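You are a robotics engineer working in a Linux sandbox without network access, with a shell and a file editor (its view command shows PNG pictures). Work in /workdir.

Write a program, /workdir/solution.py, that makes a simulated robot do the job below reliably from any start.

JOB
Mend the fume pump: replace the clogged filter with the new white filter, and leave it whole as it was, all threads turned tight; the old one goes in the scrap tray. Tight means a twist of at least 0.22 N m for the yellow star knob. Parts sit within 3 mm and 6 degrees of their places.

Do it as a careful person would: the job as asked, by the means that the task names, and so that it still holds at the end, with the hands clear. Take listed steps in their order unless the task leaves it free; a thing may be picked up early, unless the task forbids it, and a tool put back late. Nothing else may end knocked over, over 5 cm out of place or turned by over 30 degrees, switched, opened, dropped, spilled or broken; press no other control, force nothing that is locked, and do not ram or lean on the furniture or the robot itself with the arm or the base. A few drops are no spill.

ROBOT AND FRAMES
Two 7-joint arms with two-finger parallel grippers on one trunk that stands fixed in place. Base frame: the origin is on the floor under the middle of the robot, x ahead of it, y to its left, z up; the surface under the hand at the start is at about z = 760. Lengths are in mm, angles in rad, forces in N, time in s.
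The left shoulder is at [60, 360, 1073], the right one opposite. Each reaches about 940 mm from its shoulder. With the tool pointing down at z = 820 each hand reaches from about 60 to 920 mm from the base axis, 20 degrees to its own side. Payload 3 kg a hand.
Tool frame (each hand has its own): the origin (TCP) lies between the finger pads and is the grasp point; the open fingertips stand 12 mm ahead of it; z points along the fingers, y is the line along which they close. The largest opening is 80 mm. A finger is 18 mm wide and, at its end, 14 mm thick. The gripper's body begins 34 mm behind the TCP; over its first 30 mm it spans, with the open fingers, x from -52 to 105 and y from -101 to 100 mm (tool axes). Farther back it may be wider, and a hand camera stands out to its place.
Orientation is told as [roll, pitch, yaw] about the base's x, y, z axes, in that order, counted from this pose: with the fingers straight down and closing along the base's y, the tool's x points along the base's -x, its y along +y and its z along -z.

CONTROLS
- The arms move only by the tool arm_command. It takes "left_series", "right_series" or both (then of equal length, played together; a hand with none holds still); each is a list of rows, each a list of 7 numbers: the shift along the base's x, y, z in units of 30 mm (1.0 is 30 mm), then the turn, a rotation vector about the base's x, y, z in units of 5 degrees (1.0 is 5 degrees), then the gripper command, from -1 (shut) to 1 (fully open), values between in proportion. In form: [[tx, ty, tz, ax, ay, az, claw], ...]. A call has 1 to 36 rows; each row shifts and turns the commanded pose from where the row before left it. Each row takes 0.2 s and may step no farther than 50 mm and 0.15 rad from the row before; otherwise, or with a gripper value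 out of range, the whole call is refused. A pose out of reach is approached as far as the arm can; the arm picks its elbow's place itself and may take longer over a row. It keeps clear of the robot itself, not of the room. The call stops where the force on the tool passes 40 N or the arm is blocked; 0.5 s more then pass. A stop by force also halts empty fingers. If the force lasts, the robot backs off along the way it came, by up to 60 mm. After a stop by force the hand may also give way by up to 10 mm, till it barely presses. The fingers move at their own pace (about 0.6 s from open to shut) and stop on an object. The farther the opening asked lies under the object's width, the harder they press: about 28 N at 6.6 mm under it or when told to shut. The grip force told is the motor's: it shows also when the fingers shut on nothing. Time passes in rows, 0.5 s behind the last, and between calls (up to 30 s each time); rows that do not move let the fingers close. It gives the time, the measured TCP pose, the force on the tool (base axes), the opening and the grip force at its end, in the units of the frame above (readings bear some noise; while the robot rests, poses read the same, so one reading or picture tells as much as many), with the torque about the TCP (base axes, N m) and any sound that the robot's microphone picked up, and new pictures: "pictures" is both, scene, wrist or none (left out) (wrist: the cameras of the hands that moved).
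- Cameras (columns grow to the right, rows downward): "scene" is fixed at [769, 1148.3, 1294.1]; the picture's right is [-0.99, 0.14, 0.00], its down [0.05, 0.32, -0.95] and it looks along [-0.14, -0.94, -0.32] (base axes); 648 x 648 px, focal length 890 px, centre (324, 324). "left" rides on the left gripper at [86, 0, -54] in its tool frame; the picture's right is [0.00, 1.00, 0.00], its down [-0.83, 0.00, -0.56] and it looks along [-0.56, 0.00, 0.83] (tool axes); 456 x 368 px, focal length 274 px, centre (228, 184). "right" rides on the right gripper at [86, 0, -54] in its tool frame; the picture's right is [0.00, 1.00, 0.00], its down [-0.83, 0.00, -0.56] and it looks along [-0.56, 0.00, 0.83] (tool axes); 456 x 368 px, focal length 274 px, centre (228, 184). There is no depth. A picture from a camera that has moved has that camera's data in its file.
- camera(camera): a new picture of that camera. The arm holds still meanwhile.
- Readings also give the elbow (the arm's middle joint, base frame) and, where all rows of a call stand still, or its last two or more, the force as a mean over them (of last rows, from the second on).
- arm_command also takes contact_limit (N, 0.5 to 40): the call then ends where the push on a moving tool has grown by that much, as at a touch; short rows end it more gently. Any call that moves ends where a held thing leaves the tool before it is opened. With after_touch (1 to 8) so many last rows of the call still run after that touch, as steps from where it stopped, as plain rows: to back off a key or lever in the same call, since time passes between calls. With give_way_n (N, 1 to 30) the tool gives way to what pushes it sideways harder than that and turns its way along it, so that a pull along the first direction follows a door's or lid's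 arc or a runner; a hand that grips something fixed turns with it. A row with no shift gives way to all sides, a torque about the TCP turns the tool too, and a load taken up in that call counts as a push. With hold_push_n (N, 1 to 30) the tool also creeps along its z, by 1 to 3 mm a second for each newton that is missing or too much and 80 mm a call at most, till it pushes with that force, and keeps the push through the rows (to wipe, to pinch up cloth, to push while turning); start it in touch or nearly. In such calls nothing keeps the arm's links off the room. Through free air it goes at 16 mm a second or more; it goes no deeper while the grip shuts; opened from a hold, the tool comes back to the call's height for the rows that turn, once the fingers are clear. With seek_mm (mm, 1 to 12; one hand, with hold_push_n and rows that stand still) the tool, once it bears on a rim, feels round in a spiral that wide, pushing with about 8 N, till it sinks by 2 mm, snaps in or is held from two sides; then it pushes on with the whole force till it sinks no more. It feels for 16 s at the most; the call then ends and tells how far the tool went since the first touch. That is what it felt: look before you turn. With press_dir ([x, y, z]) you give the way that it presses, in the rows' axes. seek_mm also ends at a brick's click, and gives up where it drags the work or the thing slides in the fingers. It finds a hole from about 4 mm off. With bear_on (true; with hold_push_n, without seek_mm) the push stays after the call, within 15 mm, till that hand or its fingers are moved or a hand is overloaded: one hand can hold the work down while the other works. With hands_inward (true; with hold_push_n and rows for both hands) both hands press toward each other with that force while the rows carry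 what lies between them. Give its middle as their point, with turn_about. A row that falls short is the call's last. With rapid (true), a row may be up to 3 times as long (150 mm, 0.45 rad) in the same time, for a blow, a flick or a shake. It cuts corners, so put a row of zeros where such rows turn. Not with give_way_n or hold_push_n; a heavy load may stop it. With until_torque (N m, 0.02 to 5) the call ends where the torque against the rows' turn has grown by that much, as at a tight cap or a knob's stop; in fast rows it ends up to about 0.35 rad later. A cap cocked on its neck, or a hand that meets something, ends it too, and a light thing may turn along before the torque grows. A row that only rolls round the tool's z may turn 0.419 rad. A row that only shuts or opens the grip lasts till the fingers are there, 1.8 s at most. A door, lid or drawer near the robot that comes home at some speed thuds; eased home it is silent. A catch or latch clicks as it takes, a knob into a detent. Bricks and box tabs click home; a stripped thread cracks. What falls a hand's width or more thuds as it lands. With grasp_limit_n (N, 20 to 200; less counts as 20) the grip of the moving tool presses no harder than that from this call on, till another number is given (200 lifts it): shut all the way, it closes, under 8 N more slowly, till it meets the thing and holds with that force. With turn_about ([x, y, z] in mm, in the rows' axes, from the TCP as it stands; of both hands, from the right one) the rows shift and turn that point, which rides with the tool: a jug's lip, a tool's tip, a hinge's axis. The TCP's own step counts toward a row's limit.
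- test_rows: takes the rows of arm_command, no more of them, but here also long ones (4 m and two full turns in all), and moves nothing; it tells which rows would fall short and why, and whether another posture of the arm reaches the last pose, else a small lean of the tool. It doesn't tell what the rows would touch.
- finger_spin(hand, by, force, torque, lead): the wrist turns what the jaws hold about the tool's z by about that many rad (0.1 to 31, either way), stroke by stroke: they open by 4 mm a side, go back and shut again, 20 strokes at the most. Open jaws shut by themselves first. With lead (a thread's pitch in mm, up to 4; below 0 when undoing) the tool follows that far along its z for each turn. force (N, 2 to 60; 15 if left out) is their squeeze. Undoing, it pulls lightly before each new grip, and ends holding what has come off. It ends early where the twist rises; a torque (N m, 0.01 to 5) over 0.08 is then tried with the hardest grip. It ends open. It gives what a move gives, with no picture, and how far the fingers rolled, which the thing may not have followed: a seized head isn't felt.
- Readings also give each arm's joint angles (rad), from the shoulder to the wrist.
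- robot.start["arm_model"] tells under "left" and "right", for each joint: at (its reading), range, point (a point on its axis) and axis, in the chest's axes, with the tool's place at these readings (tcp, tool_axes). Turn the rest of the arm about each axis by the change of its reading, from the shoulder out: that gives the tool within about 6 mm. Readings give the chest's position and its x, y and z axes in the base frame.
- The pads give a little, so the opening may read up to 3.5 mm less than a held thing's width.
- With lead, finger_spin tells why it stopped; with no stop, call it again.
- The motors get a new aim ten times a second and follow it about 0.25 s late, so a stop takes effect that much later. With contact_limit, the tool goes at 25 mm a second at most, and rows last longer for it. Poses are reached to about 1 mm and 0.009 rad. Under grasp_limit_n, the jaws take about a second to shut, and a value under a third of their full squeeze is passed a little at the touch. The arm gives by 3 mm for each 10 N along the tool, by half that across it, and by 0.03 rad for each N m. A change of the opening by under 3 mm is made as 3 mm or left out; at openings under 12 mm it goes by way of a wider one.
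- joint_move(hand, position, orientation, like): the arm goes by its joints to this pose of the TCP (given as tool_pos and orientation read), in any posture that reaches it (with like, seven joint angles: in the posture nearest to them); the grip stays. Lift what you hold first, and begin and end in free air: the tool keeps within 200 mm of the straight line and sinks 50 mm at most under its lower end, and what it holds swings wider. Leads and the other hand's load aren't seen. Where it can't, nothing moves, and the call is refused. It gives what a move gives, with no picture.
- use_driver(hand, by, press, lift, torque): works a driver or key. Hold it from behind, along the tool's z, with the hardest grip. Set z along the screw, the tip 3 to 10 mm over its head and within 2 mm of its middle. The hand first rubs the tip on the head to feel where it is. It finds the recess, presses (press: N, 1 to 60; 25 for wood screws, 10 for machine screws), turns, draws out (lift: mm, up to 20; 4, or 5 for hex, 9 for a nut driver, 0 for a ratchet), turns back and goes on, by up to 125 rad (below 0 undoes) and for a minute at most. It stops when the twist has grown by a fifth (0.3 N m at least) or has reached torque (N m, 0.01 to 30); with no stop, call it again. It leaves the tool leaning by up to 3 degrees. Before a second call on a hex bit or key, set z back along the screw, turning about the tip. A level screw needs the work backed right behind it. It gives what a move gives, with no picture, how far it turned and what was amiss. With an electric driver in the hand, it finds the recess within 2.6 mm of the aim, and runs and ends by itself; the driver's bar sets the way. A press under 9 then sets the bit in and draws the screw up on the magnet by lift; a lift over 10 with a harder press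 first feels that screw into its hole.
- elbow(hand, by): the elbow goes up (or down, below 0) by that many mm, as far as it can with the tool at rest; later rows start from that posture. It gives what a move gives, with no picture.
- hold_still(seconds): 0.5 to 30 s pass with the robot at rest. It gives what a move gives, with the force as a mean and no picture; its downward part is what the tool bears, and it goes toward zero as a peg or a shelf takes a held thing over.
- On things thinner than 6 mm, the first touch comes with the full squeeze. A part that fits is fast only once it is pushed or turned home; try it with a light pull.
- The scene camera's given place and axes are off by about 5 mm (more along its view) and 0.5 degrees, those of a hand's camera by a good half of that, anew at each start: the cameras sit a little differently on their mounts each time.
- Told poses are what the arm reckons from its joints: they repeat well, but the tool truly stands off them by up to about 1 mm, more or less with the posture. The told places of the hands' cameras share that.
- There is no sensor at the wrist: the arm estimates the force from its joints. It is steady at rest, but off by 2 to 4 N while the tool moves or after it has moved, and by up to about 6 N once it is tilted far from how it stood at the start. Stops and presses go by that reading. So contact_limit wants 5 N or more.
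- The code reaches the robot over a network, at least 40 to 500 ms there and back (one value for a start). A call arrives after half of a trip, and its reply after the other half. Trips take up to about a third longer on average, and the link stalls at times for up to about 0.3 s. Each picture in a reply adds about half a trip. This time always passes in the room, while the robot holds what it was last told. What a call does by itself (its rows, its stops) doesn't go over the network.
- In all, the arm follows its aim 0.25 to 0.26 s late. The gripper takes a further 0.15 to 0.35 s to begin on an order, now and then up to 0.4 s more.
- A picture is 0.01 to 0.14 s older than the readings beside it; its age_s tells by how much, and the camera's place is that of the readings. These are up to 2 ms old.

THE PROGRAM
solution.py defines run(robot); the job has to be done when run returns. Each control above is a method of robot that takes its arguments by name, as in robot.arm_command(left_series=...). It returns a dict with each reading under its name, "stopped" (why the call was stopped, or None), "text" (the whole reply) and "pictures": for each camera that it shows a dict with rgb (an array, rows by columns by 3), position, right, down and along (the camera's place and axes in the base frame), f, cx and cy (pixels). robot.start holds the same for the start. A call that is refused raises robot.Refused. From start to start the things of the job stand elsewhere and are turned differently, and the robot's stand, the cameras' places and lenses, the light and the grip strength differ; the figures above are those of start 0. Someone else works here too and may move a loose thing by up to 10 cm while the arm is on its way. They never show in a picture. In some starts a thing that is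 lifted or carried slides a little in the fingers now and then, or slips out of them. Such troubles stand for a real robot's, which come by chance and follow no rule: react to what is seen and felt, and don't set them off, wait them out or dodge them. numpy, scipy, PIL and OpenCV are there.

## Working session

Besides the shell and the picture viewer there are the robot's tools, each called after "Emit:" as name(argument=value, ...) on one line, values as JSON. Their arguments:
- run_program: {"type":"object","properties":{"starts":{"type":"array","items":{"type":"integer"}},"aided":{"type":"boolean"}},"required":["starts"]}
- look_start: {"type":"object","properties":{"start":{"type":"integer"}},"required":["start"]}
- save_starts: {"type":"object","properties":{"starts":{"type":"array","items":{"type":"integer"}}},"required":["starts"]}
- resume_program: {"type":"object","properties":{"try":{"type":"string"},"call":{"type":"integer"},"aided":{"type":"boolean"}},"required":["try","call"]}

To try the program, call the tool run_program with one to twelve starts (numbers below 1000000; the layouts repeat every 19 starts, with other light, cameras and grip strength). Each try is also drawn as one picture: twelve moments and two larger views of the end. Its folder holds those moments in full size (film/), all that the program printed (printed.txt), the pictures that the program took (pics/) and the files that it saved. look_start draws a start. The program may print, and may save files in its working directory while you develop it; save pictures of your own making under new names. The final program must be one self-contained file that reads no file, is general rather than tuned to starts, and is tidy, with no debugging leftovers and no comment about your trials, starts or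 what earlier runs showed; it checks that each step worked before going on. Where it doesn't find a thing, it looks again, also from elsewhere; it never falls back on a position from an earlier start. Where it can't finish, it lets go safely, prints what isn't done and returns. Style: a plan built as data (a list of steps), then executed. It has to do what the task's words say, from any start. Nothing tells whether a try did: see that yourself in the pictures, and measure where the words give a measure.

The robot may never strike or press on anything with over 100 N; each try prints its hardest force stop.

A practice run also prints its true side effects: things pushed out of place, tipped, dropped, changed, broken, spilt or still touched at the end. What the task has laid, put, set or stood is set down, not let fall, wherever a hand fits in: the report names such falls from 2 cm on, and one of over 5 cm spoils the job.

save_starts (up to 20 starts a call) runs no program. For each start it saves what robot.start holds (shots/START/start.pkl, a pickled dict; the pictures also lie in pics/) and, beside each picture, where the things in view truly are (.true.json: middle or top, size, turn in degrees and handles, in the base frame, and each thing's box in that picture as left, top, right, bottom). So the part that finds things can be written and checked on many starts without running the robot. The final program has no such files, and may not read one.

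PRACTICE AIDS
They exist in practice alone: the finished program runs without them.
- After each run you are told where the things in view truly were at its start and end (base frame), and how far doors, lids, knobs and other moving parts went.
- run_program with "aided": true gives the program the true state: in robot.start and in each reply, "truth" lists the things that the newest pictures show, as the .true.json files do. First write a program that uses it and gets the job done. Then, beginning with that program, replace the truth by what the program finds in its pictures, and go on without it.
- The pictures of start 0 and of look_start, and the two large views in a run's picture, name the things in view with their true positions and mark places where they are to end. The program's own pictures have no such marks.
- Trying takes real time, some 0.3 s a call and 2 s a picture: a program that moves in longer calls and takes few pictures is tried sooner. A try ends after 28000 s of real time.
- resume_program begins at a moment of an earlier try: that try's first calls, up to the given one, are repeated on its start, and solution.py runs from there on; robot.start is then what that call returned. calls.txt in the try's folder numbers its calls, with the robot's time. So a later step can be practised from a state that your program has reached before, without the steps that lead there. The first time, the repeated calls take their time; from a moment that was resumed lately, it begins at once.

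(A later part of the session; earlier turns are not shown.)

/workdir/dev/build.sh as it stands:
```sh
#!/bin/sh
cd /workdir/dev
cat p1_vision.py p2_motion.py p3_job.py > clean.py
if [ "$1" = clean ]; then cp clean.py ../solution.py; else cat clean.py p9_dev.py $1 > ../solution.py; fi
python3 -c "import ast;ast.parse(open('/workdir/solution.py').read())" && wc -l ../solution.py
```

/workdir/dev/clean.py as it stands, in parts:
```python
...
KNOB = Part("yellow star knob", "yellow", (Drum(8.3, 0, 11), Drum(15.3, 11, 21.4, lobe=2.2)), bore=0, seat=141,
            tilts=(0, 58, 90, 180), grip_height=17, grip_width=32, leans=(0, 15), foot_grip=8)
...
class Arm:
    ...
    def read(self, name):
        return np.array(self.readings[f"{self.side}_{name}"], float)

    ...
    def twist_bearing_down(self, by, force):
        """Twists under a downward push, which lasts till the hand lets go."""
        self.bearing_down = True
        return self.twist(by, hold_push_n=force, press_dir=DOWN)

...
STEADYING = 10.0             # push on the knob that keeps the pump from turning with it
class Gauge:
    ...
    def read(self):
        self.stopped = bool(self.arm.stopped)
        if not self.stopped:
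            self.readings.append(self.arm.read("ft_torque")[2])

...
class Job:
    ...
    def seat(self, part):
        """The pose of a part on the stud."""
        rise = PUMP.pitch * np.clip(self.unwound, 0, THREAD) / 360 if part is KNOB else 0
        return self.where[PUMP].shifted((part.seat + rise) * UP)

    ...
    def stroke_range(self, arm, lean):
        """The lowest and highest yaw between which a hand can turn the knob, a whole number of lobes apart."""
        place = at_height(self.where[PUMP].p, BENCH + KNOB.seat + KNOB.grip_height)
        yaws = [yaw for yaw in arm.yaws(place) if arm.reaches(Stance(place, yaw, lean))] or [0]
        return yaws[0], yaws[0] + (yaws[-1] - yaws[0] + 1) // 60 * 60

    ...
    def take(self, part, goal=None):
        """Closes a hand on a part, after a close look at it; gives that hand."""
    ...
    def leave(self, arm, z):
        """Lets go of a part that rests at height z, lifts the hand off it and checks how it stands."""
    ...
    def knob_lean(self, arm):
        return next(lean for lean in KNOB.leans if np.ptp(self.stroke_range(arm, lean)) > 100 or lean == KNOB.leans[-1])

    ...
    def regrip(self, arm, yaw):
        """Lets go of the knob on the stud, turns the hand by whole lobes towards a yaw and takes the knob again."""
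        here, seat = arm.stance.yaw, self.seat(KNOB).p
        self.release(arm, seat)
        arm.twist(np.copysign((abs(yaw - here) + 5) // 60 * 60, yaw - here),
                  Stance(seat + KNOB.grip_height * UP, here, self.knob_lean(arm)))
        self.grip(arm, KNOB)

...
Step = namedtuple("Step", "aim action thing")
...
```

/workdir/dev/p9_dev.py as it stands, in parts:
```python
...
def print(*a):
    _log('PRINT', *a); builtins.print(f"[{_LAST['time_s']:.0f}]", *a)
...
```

```bash
cd /workdir/dev; cat > probe2.py <<'E'


def _probe(job, knob):
    arm = job.take(knob, job.seat(knob))
    low, high = job.stroke_range(arm, job.knob_lean(arm))
    job.regrip(arm, high)
    print("open hand", np.round(arm.idle[1:], 2), "gripped", round(arm.read("ft_torque")[2], 2))
    total = 0.0
    for _ in range(9):
        total += arm.twist_bearing_down(-2.5, STEADYING)
        print(f"turned {total:.1f} twist {arm.read('ft_torque')[2]:.2f} gap {arm.read('finger_gap'):.1f}")
    job.leave(arm, job.seat(knob).p[2])


PLAN = [PLAN[0], Step("probe", _probe, KNOB)]
E
cat clean.py probe2.py > ../solution.py; for s in 401 406 788; do tail -1 ../runs/039_start$s/calls.txt; done
```

```text
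279 605.2 s arm_command
260 658.1 s arm_command
333 799.1 s arm_command
```

Emit:
resume_program(try="039_start401", call=279, aided=false)

```text
start 401: the program ran to its end; ended at 674 s after 33 calls; force stops 0; side effects: none; picture: runs/040_start401/film.png
truly, at the start (base frame, mm): white filter middle [783.0, -186.0, 782.0], turned -103.0 degrees; clamp disc middle [735.0, -30.0, 877.0], turned -90.0 degrees; clear cover middle [735.0, -30.0, 861.0], turned -90.0 degrees; yellow star knob middle [735.0, -30.0, 912.0], turned -90.0 degrees; clogged filter middle [735.0, -30.0, 848.0], turned -90.0 degrees; scrap tray top [765.0, 215.0, 762.0], turned -90.0 degrees; scrap tray middle [765.0, 215.0, 770.0], turned -90.0 degrees; fume pump middle [735.0, 7.0, 836.0], turned -90.0 degrees
truly, at the end (base frame, mm): white filter middle [733.0, -29.0, 848.0], turned -112.0 degrees; clamp disc middle [734.0, -30.0, 877.0], turned -147.0 degrees; clear cover middle [734.0, -30.0, 860.0], turned -92.0 degrees; yellow star knob middle [733.0, -30.0, 912.0], turned -32.0 degrees; clogged filter middle [762.0, 215.0, 784.0], turned -68.0 degrees; scrap tray top [766.0, 215.0, 762.0], turned -90.0 degrees
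truly, parts that move: cell tester button slides from 0 (shut) to 7 (open) mm: -0 at the start, -0 to -0 on the way, -0 at the end; parts scale tare button slides from 0 (shut) to 2 (open) mm: -0 at the start, -0 to -0 on the way, -0 at the end; reflow plate dial turns from 0 (shut) to 120 (open) degrees: 0 at the start, 0 to 0 on the way, 0 at the end; cell tester contact slides from 0 (shut) to 7 (open) mm: -0 at the start, -0 to -0 on the way, -0 at the end
open hand [0.08] gripped -0.16
turned -1.2 twist 0.50 gap 30.8
turned -3.4 twist 1.03 gap 30.9
turned -5.6 twist 0.83 gap 30.9
turned -8.1 twist 0.89 gap 31.3
turned -10.5 twist 0.99 gap 31.5
turned -13.2 twist 1.05 gap 31.6
turned -15.7 twist 1.07 gap 32.0
turned -18.3 twist 0.79 gap 32.3
turned -20.7 twist 0.84 gap 32.8
The pump is mended.
```

Emit:
resume_program(try="039_start406", call=260, aided=false)

```text
start 406: the program ran to its end; ended at 745 s after 33 calls; force stops 0; side effects: none; picture: runs/041_start406/film.png
truly, at the start (base frame, mm): white filter middle [658.0, -251.0, 782.0], turned 43.0 degrees; clamp disc middle [635.0, 20.0, 877.0], turned -90.0 degrees; clear cover middle [635.0, 20.0, 861.0], turned -90.0 degrees; yellow star knob middle [635.0, 20.0, 912.0], turned -90.0 degrees; clogged filter middle [635.0, 20.0, 848.0], turned -90.0 degrees; scrap tray top [665.0, 265.0, 762.0], turned -90.0 degrees; scrap tray middle [665.0, 265.0, 770.0], turned -90.0 degrees; marker pen middle [765.0, -300.0, 769.0], turned -94.0 degrees; hex key middle [765.0, -140.0, 762.0], turned -85.0 degrees; cross screwdriver middle [775.0, 260.0, 772.0], turned -87.0 degrees; parts scale tare button middle [784.0, 405.0, 779.0], slid to -0.0 (shut 0.0, open 2.0); pasted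 lamp board middle [830.0, -280.0, 762.0], turned -98.0 degrees; fume pump middle [635.0, 57.0, 836.0], turned -90.0 degrees; pliers middle [842.0, 270.0, 768.0], turned -96.0 degrees; magnifying glass middle [980.0, -60.0, 1129.0], turned -90.0 degrees
truly, at the end (base frame, mm): white filter middle [633.0, 19.0, 848.0], turned 73.0 degrees; clamp disc middle [633.0, 19.0, 877.0], turned -80.0 degrees; clear cover middle [633.0, 19.0, 860.0], turned -92.0 degrees; yellow star knob middle [633.0, 19.0, 912.0], turned -35.0 degrees; clogged filter middle [662.0, 266.0, 784.0], turned -68.0 degrees; scrap tray top [665.0, 265.0, 762.0], turned -90.0 degrees
truly, parts that move: parts scale tare button slides from 0 (shut) to 2 (open) mm: -0 at the start, -0 to -0 on the way, -0 at the end; cell tester button slides from 0 (shut) to 7 (open) mm: -0 at the start, -0 to -0 on the way, -0 at the end; cell tester contact slides from 0 (shut) to 7 (open) mm: -0 at the start, -0 to -0 on the way, -0 at the end; reflow plate dial turns from 0 (shut) to 120 (open) degrees: 0 at the start, 0 to 0 on the way, 0 at the end
open hand [0.16] gripped -0.14
turned -1.3 twist 0.69 gap 30.6
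turned -3.9 twist 0.53 gap 30.8
turned -6.2 twist 0.70 gap 30.8
turned -8.4 twist 0.64 gap 30.8
turned -11.2 twist 0.79 gap 30.9
turned -13.2 twist 0.94 gap 30.9
turned -16.0 twist 1.02 gap 30.9
turned -18.4 twist 0.95 gap 30.9
turned -20.7 twist 0.74 gap 31.1
The pump is mended.
```

Emit:
resume_program(try="039_start788", call=333, aided=false)

```text
start 788: the program ran to its end; ended at 871 s after 33 calls; force stops 0; side effects: none; picture: runs/042_start788/film.png
truly, at the start (base frame, mm): white filter middle [784.0, -102.0, 782.0], turned -153.0 degrees; clamp disc middle [785.0, 20.0, 877.0], turned -90.0 degrees; clear cover middle [785.0, 20.0, 861.0], turned -90.0 degrees; yellow star knob middle [785.0, 20.0, 912.0], turned -90.0 degrees; clogged filter middle [785.0, 20.0, 848.0], turned -90.0 degrees; scrap tray top [815.0, 265.0, 762.0], turned -90.0 degrees; scrap tray middle [815.0, 265.0, 770.0], turned -90.0 degrees; fume pump middle [785.0, 57.0, 836.0], turned -90.0 degrees
truly, at the end (base frame, mm): white filter middle [785.0, 13.0, 848.0], turned -152.0 degrees; clamp disc middle [784.0, 14.0, 877.0], turned -2.0 degrees; clear cover middle [785.0, 14.0, 860.0], turned -94.0 degrees; yellow star knob middle [784.0, 13.0, 912.0], turned -59.0 degrees; clogged filter middle [812.0, 265.0, 784.0], turned -83.0 degrees; scrap tray top [815.0, 265.0, 762.0], turned -90.0 degrees
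truly, parts that move: cell tester button slides from 0 (shut) to 7 (open) mm: -0 at the start, -0 to -0 on the way, -0 at the end; parts scale tare button slides from 0 (shut) to 2 (open) mm: -0 at the start, -0 to -0 on the way, -0 at the end; reflow plate dial turns from 0 (shut) to 120 (open) degrees: 0 at the start, 0 to 0 on the way, 0 at the end
open hand [0.01] gripped 0.04
turned -1.2 twist 1.01 gap 31.4
turned -3.7 twist 1.00 gap 31.6
turned -6.0 twist 0.67 gap 31.8
turned -8.7 twist 1.13 gap 32.0
turned -11.1 twist 1.02 gap 32.0
turned -13.8 twist 0.89 gap 32.6
turned -16.7 twist 0.77 gap 33.2
turned -18.9 twist 0.53 gap 33.4
turned -21.3 twist 0.83 gap 33.6
The pump is mended.
```

```bash
cd /workdir/dev; ./build.sh clean; cmp ../solution.py ../runs/039_start398/solution.py && echo "clean build restored"
```

```text
1498 ../solution.py
clean build restored
```

Emit:
run_program(starts=[410,411,412,413,414,415,416,417,418,419,420,807], aided=false)

```text
start 410: the program ran to its end; ended at 524 s after 250 calls; force stops 0; side effects: none; picture: runs/043_start410/film.png
truly, at the start (base frame, mm): white filter middle [641.0, -216.0, 782.0], turned -8.0 degrees; clamp disc middle [635.0, -80.0, 877.0], turned -90.0 degrees; clear cover middle [635.0, -80.0, 861.0], turned -90.0 degrees; yellow star knob middle [635.0, -80.0, 912.0], turned -90.0 degrees; clogged filter middle [635.0, -80.0, 848.0], turned -90.0 degrees; scrap tray top [665.0, 165.0, 762.0], turned -90.0 degrees; scrap tray middle [665.0, 165.0, 770.0], turned -90.0 degrees; fume pump middle [635.0, -43.0, 836.0], turned -90.0 degrees; cross screwdriver middle [775.0, 160.0, 772.0], turned -87.0 degrees; parts scale tare button middle [784.0, 305.0, 779.0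], slid to -0.0 (shut 0.0, open 2.0); pliers middle [842.0, 170.0, 768.0], turned -96.0 degrees; nut middle [802.0, 16.0, 765.0], turned -70.0 degrees; nut middle [808.0, -28.0, 765.0], turned -30.0 degrees; bolt middle [851.0, 22.0, 768.0], turned -16.0 degrees; bolt middle [844.0, -5.0, 768.0], turned 13.0 degrees; fixings tray middle [830.0, -20.0, 769.0], turned -90.0 degrees
truly, at the end (base frame, mm): white filter middle [635.0, -82.0, 848.0], turned 4.0 degrees; clamp disc middle [635.0, -81.0, 877.0], turned -89.0 degrees; clear cover middle [635.0, -81.0, 860.0], turned -89.0 degrees; yellow star knob middle [635.0, -81.0, 912.0], turned 10.0 degrees; clogged filter middle [664.0, 165.0, 784.0], turned -67.0 degrees; scrap tray top [666.0, 165.0, 762.0], turned -90.0 degrees
truly, parts that move: parts scale tare button slides from 0 (shut) to 2 (open) mm: -0 at the start, -0 to -0 on the way, -0 at the end; cell tester button slides from 0 (shut) to 7 (open) mm: -0 at the start, -0 to -0 on the way, -0 at the end; reflow plate dial turns from 0 (shut) to 120 (open) degrees: 0 at the start, 0 to 0 on the way, 0 at the end; cell tester contact slides from 0 (shut) to 7 (open) mm: -0 at the start, -0 to -0 on the way, -0 at the end
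The pump is mended.

start 411: the program ran to its end; ended at 604 s after 270 calls; force stops 0; side effects: none; picture: runs/043_start411/film.png
truly, at the start (base frame, mm): white filter middle [774.0, -230.0, 782.0], turned 152.0 degrees; clamp disc middle [735.0, -80.0, 877.0], turned -90.0 degrees; clear cover middle [735.0, -80.0, 861.0], turned -90.0 degrees; yellow star knob middle [735.0, -80.0, 912.0], turned -90.0 degrees; clogged filter middle [735.0, -80.0, 848.0], turned -90.0 degrees; scrap tray top [765.0, 165.0, 762.0], turned -90.0 degrees; fume pump middle [735.0, -43.0, 836.0], turned -90.0 degrees; scrap tray middle [765.0, 165.0, 770.0], turned -90.0 degrees
truly, at the end (base frame, mm): white filter middle [735.0, -80.0, 848.0], turned 147.0 degrees; clamp disc middle [735.0, -81.0, 877.0], turned 145.0 degrees; clear cover middle [735.0, -80.0, 860.0], turned -89.0 degrees; yellow star knob middle [734.0, -81.0, 912.0], turned 6.0 degrees; clogged filter middle [761.0, 166.0, 784.0], turned -67.0 degrees; scrap tray top [765.0, 165.0, 762.0], turned -90.0 degrees
truly, parts that move: cell tester button slides from 0 (shut) to 7 (open) mm: -0 at the start, -0 to -0 on the way, -0 at the end; parts scale tare button slides from 0 (shut) to 2 (open) mm: -0 at the start, -0 to -0 on the way, -0 at the end; reflow plate dial turns from 0 (shut) to 120 (open) degrees: 0 at the start, 0 to 0 on the way, 0 at the end; cell tester contact slides from 0 (shut) to 7 (open) mm: -0 at the start, -0 to -0 on the way, -0 at the end
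Trouble with the step 'set the clamp disc aside': the clamp disc has slipped out of the fingers.
Trouble with the step 'set the clamp disc aside': the clamp disc has slipped out of the fingers.
The pump is mended.

start 412: the program ran to its end; ended at 592 s after 256 calls; force stops 0; side effects: none; picture: runs/043_start412/film.png
truly, at the start (base frame, mm): white filter middle [798.0, -163.0, 782.0], turned 11.0 degrees; clamp disc middle [735.0, 20.0, 877.0], turned -90.0 degrees; clear cover middle [735.0, 20.0, 861.0], turned -90.0 degrees; yellow star knob middle [735.0, 20.0, 912.0], turned -90.0 degrees; clogged filter middle [735.0, 20.0, 848.0], turned -90.0 degrees; scrap tray top [765.0, 265.0, 762.0], turned -90.0 degrees; scrap tray middle [765.0, 265.0, 770.0], turned -90.0 degrees; marker pen middle [865.0, -300.0, 769.0], turned -94.0 degrees; hex key middle [865.0, -140.0, 762.0], turned -85.0 degrees; fume pump middle [735.0, 57.0, 836.0], turned -90.0 degrees; pasted lamp board middle [930.0, -280.0, 762.0], turned -98.0 degrees
truly, at the end (base frame, mm): white filter middle [735.0, 19.0, 848.0], turned 14.0 degrees; clamp disc middle [735.0, 19.0, 877.0], turned -85.0 degrees; clear cover middle [736.0, 19.0, 860.0], turned -91.0 degrees; yellow star knob middle [735.0, 19.0, 912.0], turned 81.0 degrees; clogged filter middle [763.0, 265.0, 784.0], turned -71.0 degrees; scrap tray top [766.0, 265.0, 762.0], turned -90.0 degrees
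truly, parts that move: cell tester button slides from 0 (shut) to 7 (open) mm: -0 at the start, -0 to -0 on the way, -0 at the end; parts scale tare button slides from 0 (shut) to 2 (open) mm: -0 at the start, -0 to -0 on the way, -0 at the end; reflow plate dial turns from 0 (shut) to 120 (open) degrees: 0 at the start, 0 to 0 on the way, 0 at the end; cell tester contact slides from 0 (shut) to 7 (open) mm: -0 at the start, -0 to -0 on the way, -0 at the end
The pump is mended.

start 413: the program ran to its end; ended at 617 s after 262 calls; force stops 0; side effects: none; picture: runs/043_start413/film.png
truly, at the start (base frame, mm): white filter middle [632.0, -142.0, 782.0], turned 171.0 degrees; clamp disc middle [685.0, -30.0, 877.0], turned -90.0 degrees; clear cover middle [685.0, -30.0, 861.0], turned -90.0 degrees; yellow star knob middle [685.0, -30.0, 912.0], turned -90.0 degrees; clogged filter middle [685.0, -30.0, 848.0], turned -90.0 degrees; scrap tray top [715.0, 215.0, 762.0], turned -90.0 degrees; scrap tray middle [715.0, 215.0, 770.0], turned -90.0 degrees; marker pen middle [815.0, -350.0, 769.0], turned -94.0 degrees; hex key middle [815.0, -190.0, 762.0], turned -85.0 degrees; fume pump middle [685.0, 7.0, 836.0], turned -90.0 degrees
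truly, at the end (base frame, mm): white filter middle [685.0, -32.0, 848.0], turned 178.0 degrees; clamp disc middle [685.0, -31.0, 877.0], turned -84.0 degrees; clear cover middle [686.0, -31.0, 860.0], turned -90.0 degrees; yellow star knob middle [685.0, -31.0, 912.0], turned 7.0 degrees; clogged filter middle [713.0, 215.0, 784.0], turned -70.0 degrees; scrap tray top [715.0, 215.0, 762.0], turned -90.0 degrees
truly, parts that move: cell tester button slides from 0 (shut) to 7 (open) mm: -0 at the start, -0 to -0 on the way, -0 at the end; parts scale tare button slides from 0 (shut) to 2 (open) mm: -0 at the start, -0 to -0 on the way, -0 at the end; reflow plate dial turns from 0 (shut) to 120 (open) degrees: 0 at the start, 0 to 0 on the way, 0 at the end
The pump is mended.

start 414: the program ran to its end; ended at 533 s after 249 calls; force stops 0; side effects: none; picture: runs/043_start414/film.png
truly, at the start (base frame, mm): white filter middle [694.0, -210.0, 782.0], turned 64.0 degrees; clamp disc middle [735.0, -80.0, 877.0], turned -90.0 degrees; clear cover middle [735.0, -80.0, 861.0], turned -90.0 degrees; yellow star knob middle [735.0, -80.0, 912.0], turned -90.0 degrees; clogged filter middle [735.0, -80.0, 848.0], turned -90.0 degrees; scrap tray top [765.0, 165.0, 762.0], turned -90.0 degrees; scrap tray middle [765.0, 165.0, 770.0], turned -90.0 degrees
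truly, at the end (base frame, mm): white filter middle [735.0, -81.0, 848.0], turned 73.0 degrees; clamp disc middle [735.0, -81.0, 877.0], turned -90.0 degrees; clear cover middle [735.0, -81.0, 860.0], turned -90.0 degrees; yellow star knob middle [735.0, -81.0, 912.0], turned 14.0 degrees; clogged filter middle [762.0, 166.0, 784.0], turned -73.0 degrees; scrap tray top [765.0, 165.0, 762.0], turned -90.0 degrees
truly, parts that move: cell tester button slides from 0 (shut) to 7 (open) mm: -0 at the start, -0 to -0 on the way, -0 at the end; parts scale tare button slides from 0 (shut) to 2 (open) mm: -0 at the start, -0 to -0 on the way, -0 at the end; reflow plate dial turns from 0 (shut) to 120 (open) degrees: 0 at the start, 0 to 0 on the way, 0 at the end
The pump is mended.

start 415: the program ran to its end; ended at 591 s after 256 calls; force stops 0; side effects: none; picture: runs/043_start415/film.png
truly, at the start (base frame, mm): white filter middle [658.0, -195.0, 782.0], turned 65.0 degrees; clamp disc middle [635.0, -30.0, 877.0], turned -90.0 degrees; clear cover middle [635.0, -30.0, 861.0], turned -90.0 degrees; yellow star knob middle [635.0, -30.0, 912.0], turned -90.0 degrees; clogged filter middle [635.0, -30.0, 848.0], turned -90.0 degrees; scrap tray top [665.0, 215.0, 762.0], turned -90.0 degrees; scrap tray middle [665.0, 215.0, 770.0], turned -90.0 degrees; fume pump middle [635.0, 7.0, 836.0], turned -90.0 degrees; hex key middle [765.0, -190.0, 762.0], turned -85.0 degrees
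truly, at the end (base frame, mm): white filter middle [636.0, -31.0, 848.0], turned 48.0 degrees; clamp disc middle [635.0, -31.0, 877.0], turned -21.0 degrees; clear cover middle [636.0, -31.0, 860.0], turned -91.0 degrees; yellow star knob middle [635.0, -31.0, 912.0], turned 16.0 degrees; clogged filter middle [661.0, 216.0, 784.0], turned -69.0 degrees; scrap tray top [665.0, 215.0, 762.0], turned -90.0 degrees
truly, parts that move: cell tester button slides from 0 (shut) to 7 (open) mm: -0 at the start, -0 to -0 on the way, -0 at the end; parts scale tare button slides from 0 (shut) to 2 (open) mm: -0 at the start, -0 to -0 on the way, -0 at the end; reflow plate dial turns from 0 (shut) to 120 (open) degrees: 0 at the start, 0 to 0 on the way, 0 at the end; cell tester contact slides from 0 (shut) to 7 (open) mm: -0 at the start, -0 to -0 on the way, -0 at the end
The pump is mended.

start 416: the program ran to its end; ended at 578 s after 265 calls; force stops 0; side effects: none; picture: runs/043_start416/film.png
truly, at the start (base frame, mm): white filter middle [732.0, -111.0, 782.0], turned -152.0 degrees; clamp disc middle [685.0, 20.0, 877.0], turned -90.0 degrees; clear cover middle [685.0, 20.0, 861.0], turned -90.0 degrees; yellow star knob middle [685.0, 20.0, 912.0], turned -90.0 degrees; clogged filter middle [685.0, 20.0, 848.0], turned -90.0 degrees; scrap tray top [715.0, 265.0, 762.0], turned -90.0 degrees; fume pump middle [685.0, 57.0, 836.0], turned -90.0 degrees; scrap tray middle [715.0, 265.0, 770.0], turned -90.0 degrees; hex key middle [815.0, -140.0, 762.0], turned -85.0 degrees; marker pen middle [815.0, -300.0, 769.0], turned -94.0 degrees
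truly, at the end (base frame, mm): white filter middle [685.0, 18.0, 848.0], turned -152.0 degrees; clamp disc middle [685.0, 19.0, 877.0], turned -23.0 degrees; clear cover middle [686.0, 19.0, 860.0], turned -92.0 degrees; yellow star knob middle [685.0, 19.0, 912.0], turned 22.0 degrees; clogged filter middle [714.0, 266.0, 784.0], turned -67.0 degrees; scrap tray top [715.0, 265.0, 762.0], turned -90.0 degrees
truly, parts that move: cell tester button slides from 0 (shut) to 7 (open) mm: -0 at the start, -0 to -0 on the way, -0 at the end; parts scale tare button slides from 0 (shut) to 2 (open) mm: -0 at the start, -0 to -0 on the way, -0 at the end; reflow plate dial turns from 0 (shut) to 120 (open) degrees: 0 at the start, 0 to 0 on the way, 0 at the end; cell tester contact slides from 0 (shut) to 7 (open) mm: -0 at the start, -0 to -0 on the way, -0 at the end
Trouble with the step 'set the cover aside': the clear cover has slipped out of the fingers.
The pump is mended.

start 417: the program ran to its end; ended at 622 s after 264 calls; force stops 0; side effects: none; picture: runs/043_start417/film.png
truly, at the start (base frame, mm): white filter middle [657.0, -217.0, 782.0], turned 6.0 degrees; clamp disc middle [735.0, 20.0, 877.0], turned -90.0 degrees; clear cover middle [735.0, 20.0, 861.0], turned -90.0 degrees; yellow star knob middle [735.0, 20.0, 912.0], turned -90.0 degrees; clogged filter middle [735.0, 20.0, 848.0], turned -90.0 degrees; scrap tray top [765.0, 265.0, 762.0], turned -90.0 degrees; hex key middle [865.0, -140.0, 762.0], turned -85.0 degrees; marker pen middle [865.0, -300.0, 769.0], turned -94.0 degrees; fume pump middle [735.0, 57.0, 836.0], turned -90.0 degrees; scrap tray middle [765.0, 265.0, 770.0], turned -90.0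 degrees; pasted lamp board middle [930.0, -280.0, 762.0], turned -98.0 degrees
truly, at the end (base frame, mm): white filter middle [736.0, 19.0, 848.0], turned 22.0 degrees; clamp disc middle [736.0, 20.0, 877.0], turned -85.0 degrees; clear cover middle [735.0, 20.0, 860.0], turned -81.0 degrees; yellow star knob middle [735.0, 19.0, 912.0], turned 19.0 degrees; clogged filter middle [762.0, 266.0, 784.0], turned -71.0 degrees; scrap tray top [765.0, 265.0, 762.0], turned -90.0 degrees
truly, parts that move: cell tester button slides from 0 (shut) to 7 (open) mm: -0 at the start, -0 to -0 on the way, -0 at the end; parts scale tare button slides from 0 (shut) to 2 (open) mm: -0 at the start, -0 to -0 on the way, -0 at the end; reflow plate dial turns from 0 (shut) to 120 (open) degrees: 0 at the start, 0 to 0 on the way, 0 at the end; cell tester contact slides from 0 (shut) to 7 (open) mm: -0 at the start, -0 to -0 on the way, -0 at the end
The pump is mended.

start 418: the program ran to its end; ended at 587 s after 277 calls; force stops 0; side effects: none; picture: runs/043_start418/film.png
truly, at the start (base frame, mm): white filter middle [681.0, -156.0, 782.0], turned 121.0 degrees; clamp disc middle [735.0, 20.0, 877.0], turned -90.0 degrees; clear cover middle [735.0, 20.0, 861.0], turned -90.0 degrees; yellow star knob middle [735.0, 20.0, 912.0], turned -90.0 degrees; clogged filter middle [735.0, 20.0, 848.0], turned -90.0 degrees; scrap tray top [765.0, 265.0, 762.0], turned -90.0 degrees; scrap tray middle [765.0, 265.0, 770.0], turned -90.0 degrees; marker pen middle [865.0, -300.0, 769.0], turned -94.0 degrees; hex key middle [865.0, -140.0, 762.0], turned -85.0 degrees; fume pump middle [735.0, 57.0, 836.0], turned -90.0 degrees
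truly, at the end (base frame, mm): white filter middle [736.0, 19.0, 848.0], turned 134.0 degrees; clamp disc middle [736.0, 19.0, 877.0], turned -64.0 degrees; clear cover middle [736.0, 19.0, 860.0], turned -86.0 degrees; yellow star knob middle [735.0, 19.0, 912.0], turned 15.0 degrees; clogged filter middle [762.0, 264.0, 784.0], turned -71.0 degrees; scrap tray top [765.0, 265.0, 762.0], turned -90.0 degrees
truly, parts that move: cell tester button slides from 0 (shut) to 7 (open) mm: -0 at the start, -0 to -0 on the way, -0 at the end; parts scale tare button slides from 0 (shut) to 2 (open) mm: -0 at the start, -0 to -0 on the way, -0 at the end; reflow plate dial turns from 0 (shut) to 120 (open) degrees: 0 at the start, 0 to 0 on the way, 0 at the end
Trouble with the step 'screw the knob on tight': the yellow star knob has not caught the thread.
The pump is mended.

start 419: the program ran to its end; ended at 530 s after 254 calls; force stops 0; side effects: none; picture: runs/043_start419/film.png
truly, at the start (base frame, mm): white filter middle [564.0, -106.0, 782.0], turned 4.0 degrees; clamp disc middle [635.0, 20.0, 877.0], turned -90.0 degrees; clear cover middle [635.0, 20.0, 861.0], turned -90.0 degrees; yellow star knob middle [635.0, 20.0, 912.0], turned -90.0 degrees; clogged filter middle [635.0, 20.0, 848.0], turned -90.0 degrees; scrap tray top [665.0, 265.0, 762.0], turned -90.0 degrees; scrap tray middle [665.0, 265.0, 770.0], turned -90.0 degrees; fume pump middle [635.0, 57.0, 836.0], turned -90.0 degrees; cross screwdriver middle [775.0, 260.0, 772.0], turned -87.0 degrees
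truly, at the end (base frame, mm): white filter middle [635.0, 18.0, 848.0], turned 10.0 degrees; clamp disc middle [635.0, 18.0, 877.0], turned -81.0 degrees; clear cover middle [635.0, 18.0, 860.0], turned -96.0 degrees; yellow star knob middle [635.0, 18.0, 912.0], turned -38.0 degrees; clogged filter middle [664.0, 265.0, 784.0], turned -68.0 degrees; scrap tray top [665.0, 265.0, 762.0], turned -90.0 degrees
truly, parts that move: cell tester button slides from 0 (shut) to 7 (open) mm: -0 at the start, -0 to -0 on the way, -0 at the end; parts scale tare button slides from 0 (shut) to 2 (open) mm: -0 at the start, -0 to -0 on the way, -0 at the end; reflow plate dial turns from 0 (shut) to 120 (open) degrees: 0 at the start, 0 to 0 on the way, 0 at the end; cell tester contact slides from 0 (shut) to 7 (open) mm: -0 at the start, -0 to -0 on the way, -0 at the end
The pump is mended.

start 420: the program ran to its end; ended at 576 s after 257 calls; force stops 0; side effects: none; picture: runs/043_start420/film.png
truly, at the start (base frame, mm): white filter middle [783.0, -186.0, 782.0], turned -103.0 degrees; clamp disc middle [735.0, -30.0, 877.0], turned -90.0 degrees; clear cover middle [735.0, -30.0, 861.0], turned -90.0 degrees; yellow star knob middle [735.0, -30.0, 912.0], turned -90.0 degrees; clogged filter middle [735.0, -30.0, 848.0], turned -90.0 degrees; scrap tray top [765.0, 215.0, 762.0], turned -90.0 degrees; fume pump middle [735.0, 7.0, 836.0], turned -90.0 degrees; hex key middle [865.0, -190.0, 762.0], turned -85.0 degrees; marker pen middle [865.0, -350.0, 769.0], turned -94.0 degrees; scrap tray middle [765.0, 215.0, 770.0], turned -90.0 degrees
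truly, at the end (base frame, mm): white filter middle [735.0, -31.0, 848.0], turned -101.0 degrees; clamp disc middle [735.0, -31.0, 877.0], turned -41.0 degrees; clear cover middle [735.0, -31.0, 860.0], turned -91.0 degrees; yellow star knob middle [735.0, -31.0, 912.0], turned 7.0 degrees; clogged filter middle [763.0, 215.0, 784.0], turned -71.0 degrees; scrap tray top [765.0, 215.0, 762.0], turned -90.0 degrees
truly, parts that move: cell tester button slides from 0 (shut) to 7 (open) mm: -0 at the start, -0 to -0 on the way, -0 at the end; parts scale tare button slides from 0 (shut) to 2 (open) mm: -0 at the start, -0 to -0 on the way, -0 at the end; reflow plate dial turns from 0 (shut) to 120 (open) degrees: 0 at the start, 0 to 0 on the way, 0 at the end; cell tester contact slides from 0 (shut) to 7 (open) mm: -0 at the start, -0 to -0 on the way, -0 at the end
The pump is mended.

start 807: the program ran to its end; ended at 826 s after 325 calls; force stops 0; side effects: none; picture: runs/043_start807/film.png
truly, at the start (base frame, mm): white filter middle [784.0, -102.0, 782.0], turned -153.0 degrees; clamp disc middle [785.0, 20.0, 877.0], turned -90.0 degrees; clear cover middle [785.0, 20.0, 861.0], turned -90.0 degrees; yellow star knob middle [785.0, 20.0, 912.0], turned -90.0 degrees; clogged filter middle [785.0, 20.0, 848.0], turned -90.0 degrees; scrap tray top [815.0, 265.0, 762.0], turned -90.0 degrees; scrap tray middle [815.0, 265.0, 770.0], turned -90.0 degrees
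truly, at the end (base frame, mm): white filter middle [786.0, 17.0, 848.0], turned 169.0 degrees; clamp disc middle [786.0, 17.0, 877.0], turned 5.0 degrees; clear cover middle [786.0, 18.0, 860.0], turned -82.0 degrees; yellow star knob middle [786.0, 17.0, 912.0], turned -31.0 degrees; clogged filter middle [813.0, 265.0, 784.0], turned -72.0 degrees; scrap tray top [815.0, 265.0, 762.0], turned -90.0 degrees
truly, parts that move: cell tester button slides from 0 (shut) to 7 (open) mm: -0 at the start, -0 to -0 on the way, -0 at the end; parts scale tare button slides from 0 (shut) to 2 (open) mm: -0 at the start, -0 to -0 on the way, -0 at the end; reflow plate dial turns from 0 (shut) to 120 (open) degrees: 0 at the start, 0 to 0 on the way, 0 at the end; cell tester contact slides from 0 (shut) to 7 (open) mm: -0 at the start, -0 to -0 on the way, -0 at the end
The pump is mended.
```

```bash
cd /workdir/dev; cat clean.py probe2.py > ../solution.py; tail -1 ../runs/043_start412/calls.txt
```

```text
256 591.7 s arm_command
```

Emit:
resume_program(try="043_start412", call=256, aided=false)

```text
start 412: the program ran to its end; ended at 671 s after 33 calls; force stops 0; side effects: none; picture: runs/044_start412/film.png
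truly, at the start (base frame, mm): white filter middle [798.0, -163.0, 782.0], turned 11.0 degrees; clamp disc middle [735.0, 20.0, 877.0], turned -90.0 degrees; clear cover middle [735.0, 20.0, 861.0], turned -90.0 degrees; yellow star knob middle [735.0, 20.0, 912.0], turned -90.0 degrees; clogged filter middle [735.0, 20.0, 848.0], turned -90.0 degrees; scrap tray top [765.0, 265.0, 762.0], turned -90.0 degrees; scrap tray middle [765.0, 265.0, 770.0], turned -90.0 degrees; marker pen middle [865.0, -300.0, 769.0], turned -94.0 degrees; hex key middle [865.0, -140.0, 762.0], turned -85.0 degrees; fume pump middle [735.0, 57.0, 836.0], turned -90.0 degrees; pasted lamp board middle [930.0, -280.0, 762.0], turned -98.0 degrees
truly, at the end (base frame, mm): white filter middle [734.0, 18.0, 848.0], turned 12.0 degrees; clamp disc middle [734.0, 19.0, 877.0], turned -87.0 degrees; clear cover middle [735.0, 18.0, 860.0], turned -94.0 degrees; yellow star knob middle [734.0, 18.0, 912.0], turned 62.0 degrees; clogged filter middle [763.0, 265.0, 784.0], turned -71.0 degrees; scrap tray top [766.0, 265.0, 762.0], turned -90.0 degrees
truly, parts that move: cell tester button slides from 0 (shut) to 7 (open) mm: -0 at the start, -0 to -0 on the way, -0 at the end; parts scale tare button slides from 0 (shut) to 2 (open) mm: -0 at the start, -0 to -0 on the way, -0 at the end; reflow plate dial turns from 0 (shut) to 120 (open) degrees: 0 at the start, 0 to 0 on the way, 0 at the end
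open hand [0.07] gripped 0.35
turned -1.3 twist 0.83 gap 30.8
turned -3.8 twist 0.75 gap 30.8
turned -6.0 twist 0.62 gap 30.8
turned -8.6 twist 0.86 gap 30.8
turned -11.1 twist 0.79 gap 30.8
turned -13.4 twist 1.01 gap 31.2
turned -16.0 twist 0.79 gap 31.2
turned -18.4 twist 0.93 gap 31.2
turned -20.9 twist 1.16 gap 31.5
The pump is mended.
```

```bash
cd /workdir/dev; ./build.sh clean; cmp ../solution.py ../runs/043_start410/solution.py && cmp ../solution.py ../runs/039_start398/solution.py && echo "clean build restored"; grep -nE "open\(|pickle|truth|_log|probe|print\(" ../solution.py; awk 'length>120' ../solution.py | wc -l; cat ../runs/039*/printed.txt ../runs/043*/printed.txt | sort | uniq -c
```

```text
1498 ../solution.py
clean build restored
1467:                    print(f"Trouble with the step '{step.aim}': {trouble}.")
1498:    print("Not done: " + "; ".join(step.aim for step in undone) + "." if undone else "The pump is mended.")
0
     24 The pump is mended.
      1 Trouble with the step 'fit the new filter': the white filter has slipped out of the fingers.
      1 Trouble with the step 'put the clamp disc back': the clamp disc has slipped out of the fingers.
      2 Trouble with the step 'put the clogged filter in the scrap tray': the clogged filter has slipped out of the fingers.
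      1 Trouble with the step 'screw the knob on tight': the yellow star knob has not caught the thread.
      3 Trouble with the step 'set the clamp disc aside': the clamp disc has slipped out of the fingers.
      1 Trouble with the step 'set the cover aside': the clear cover has slipped out of the fingers.
```

View /workdir/runs/043_start416/film.png

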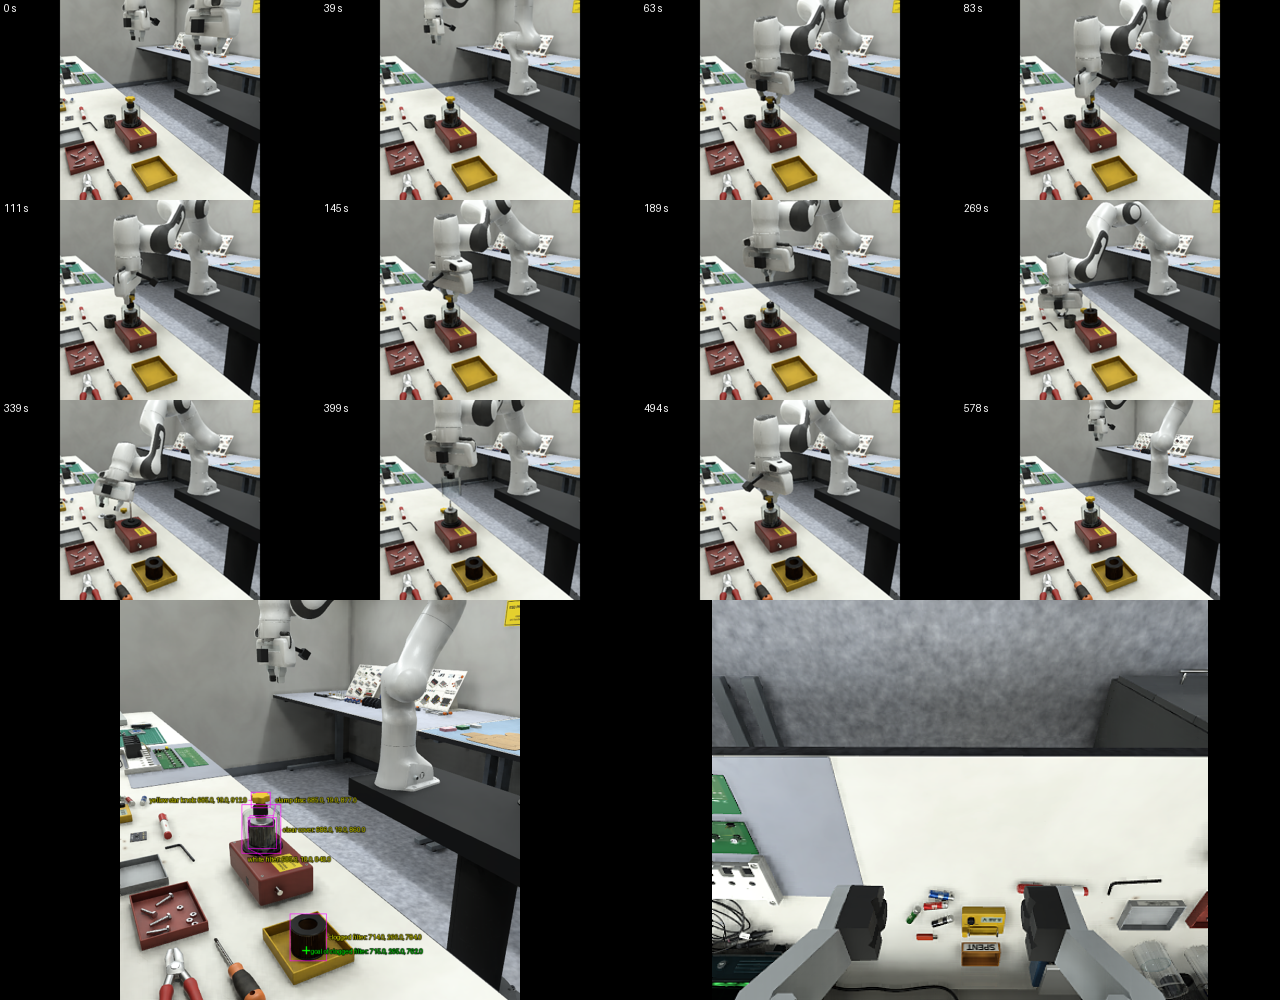

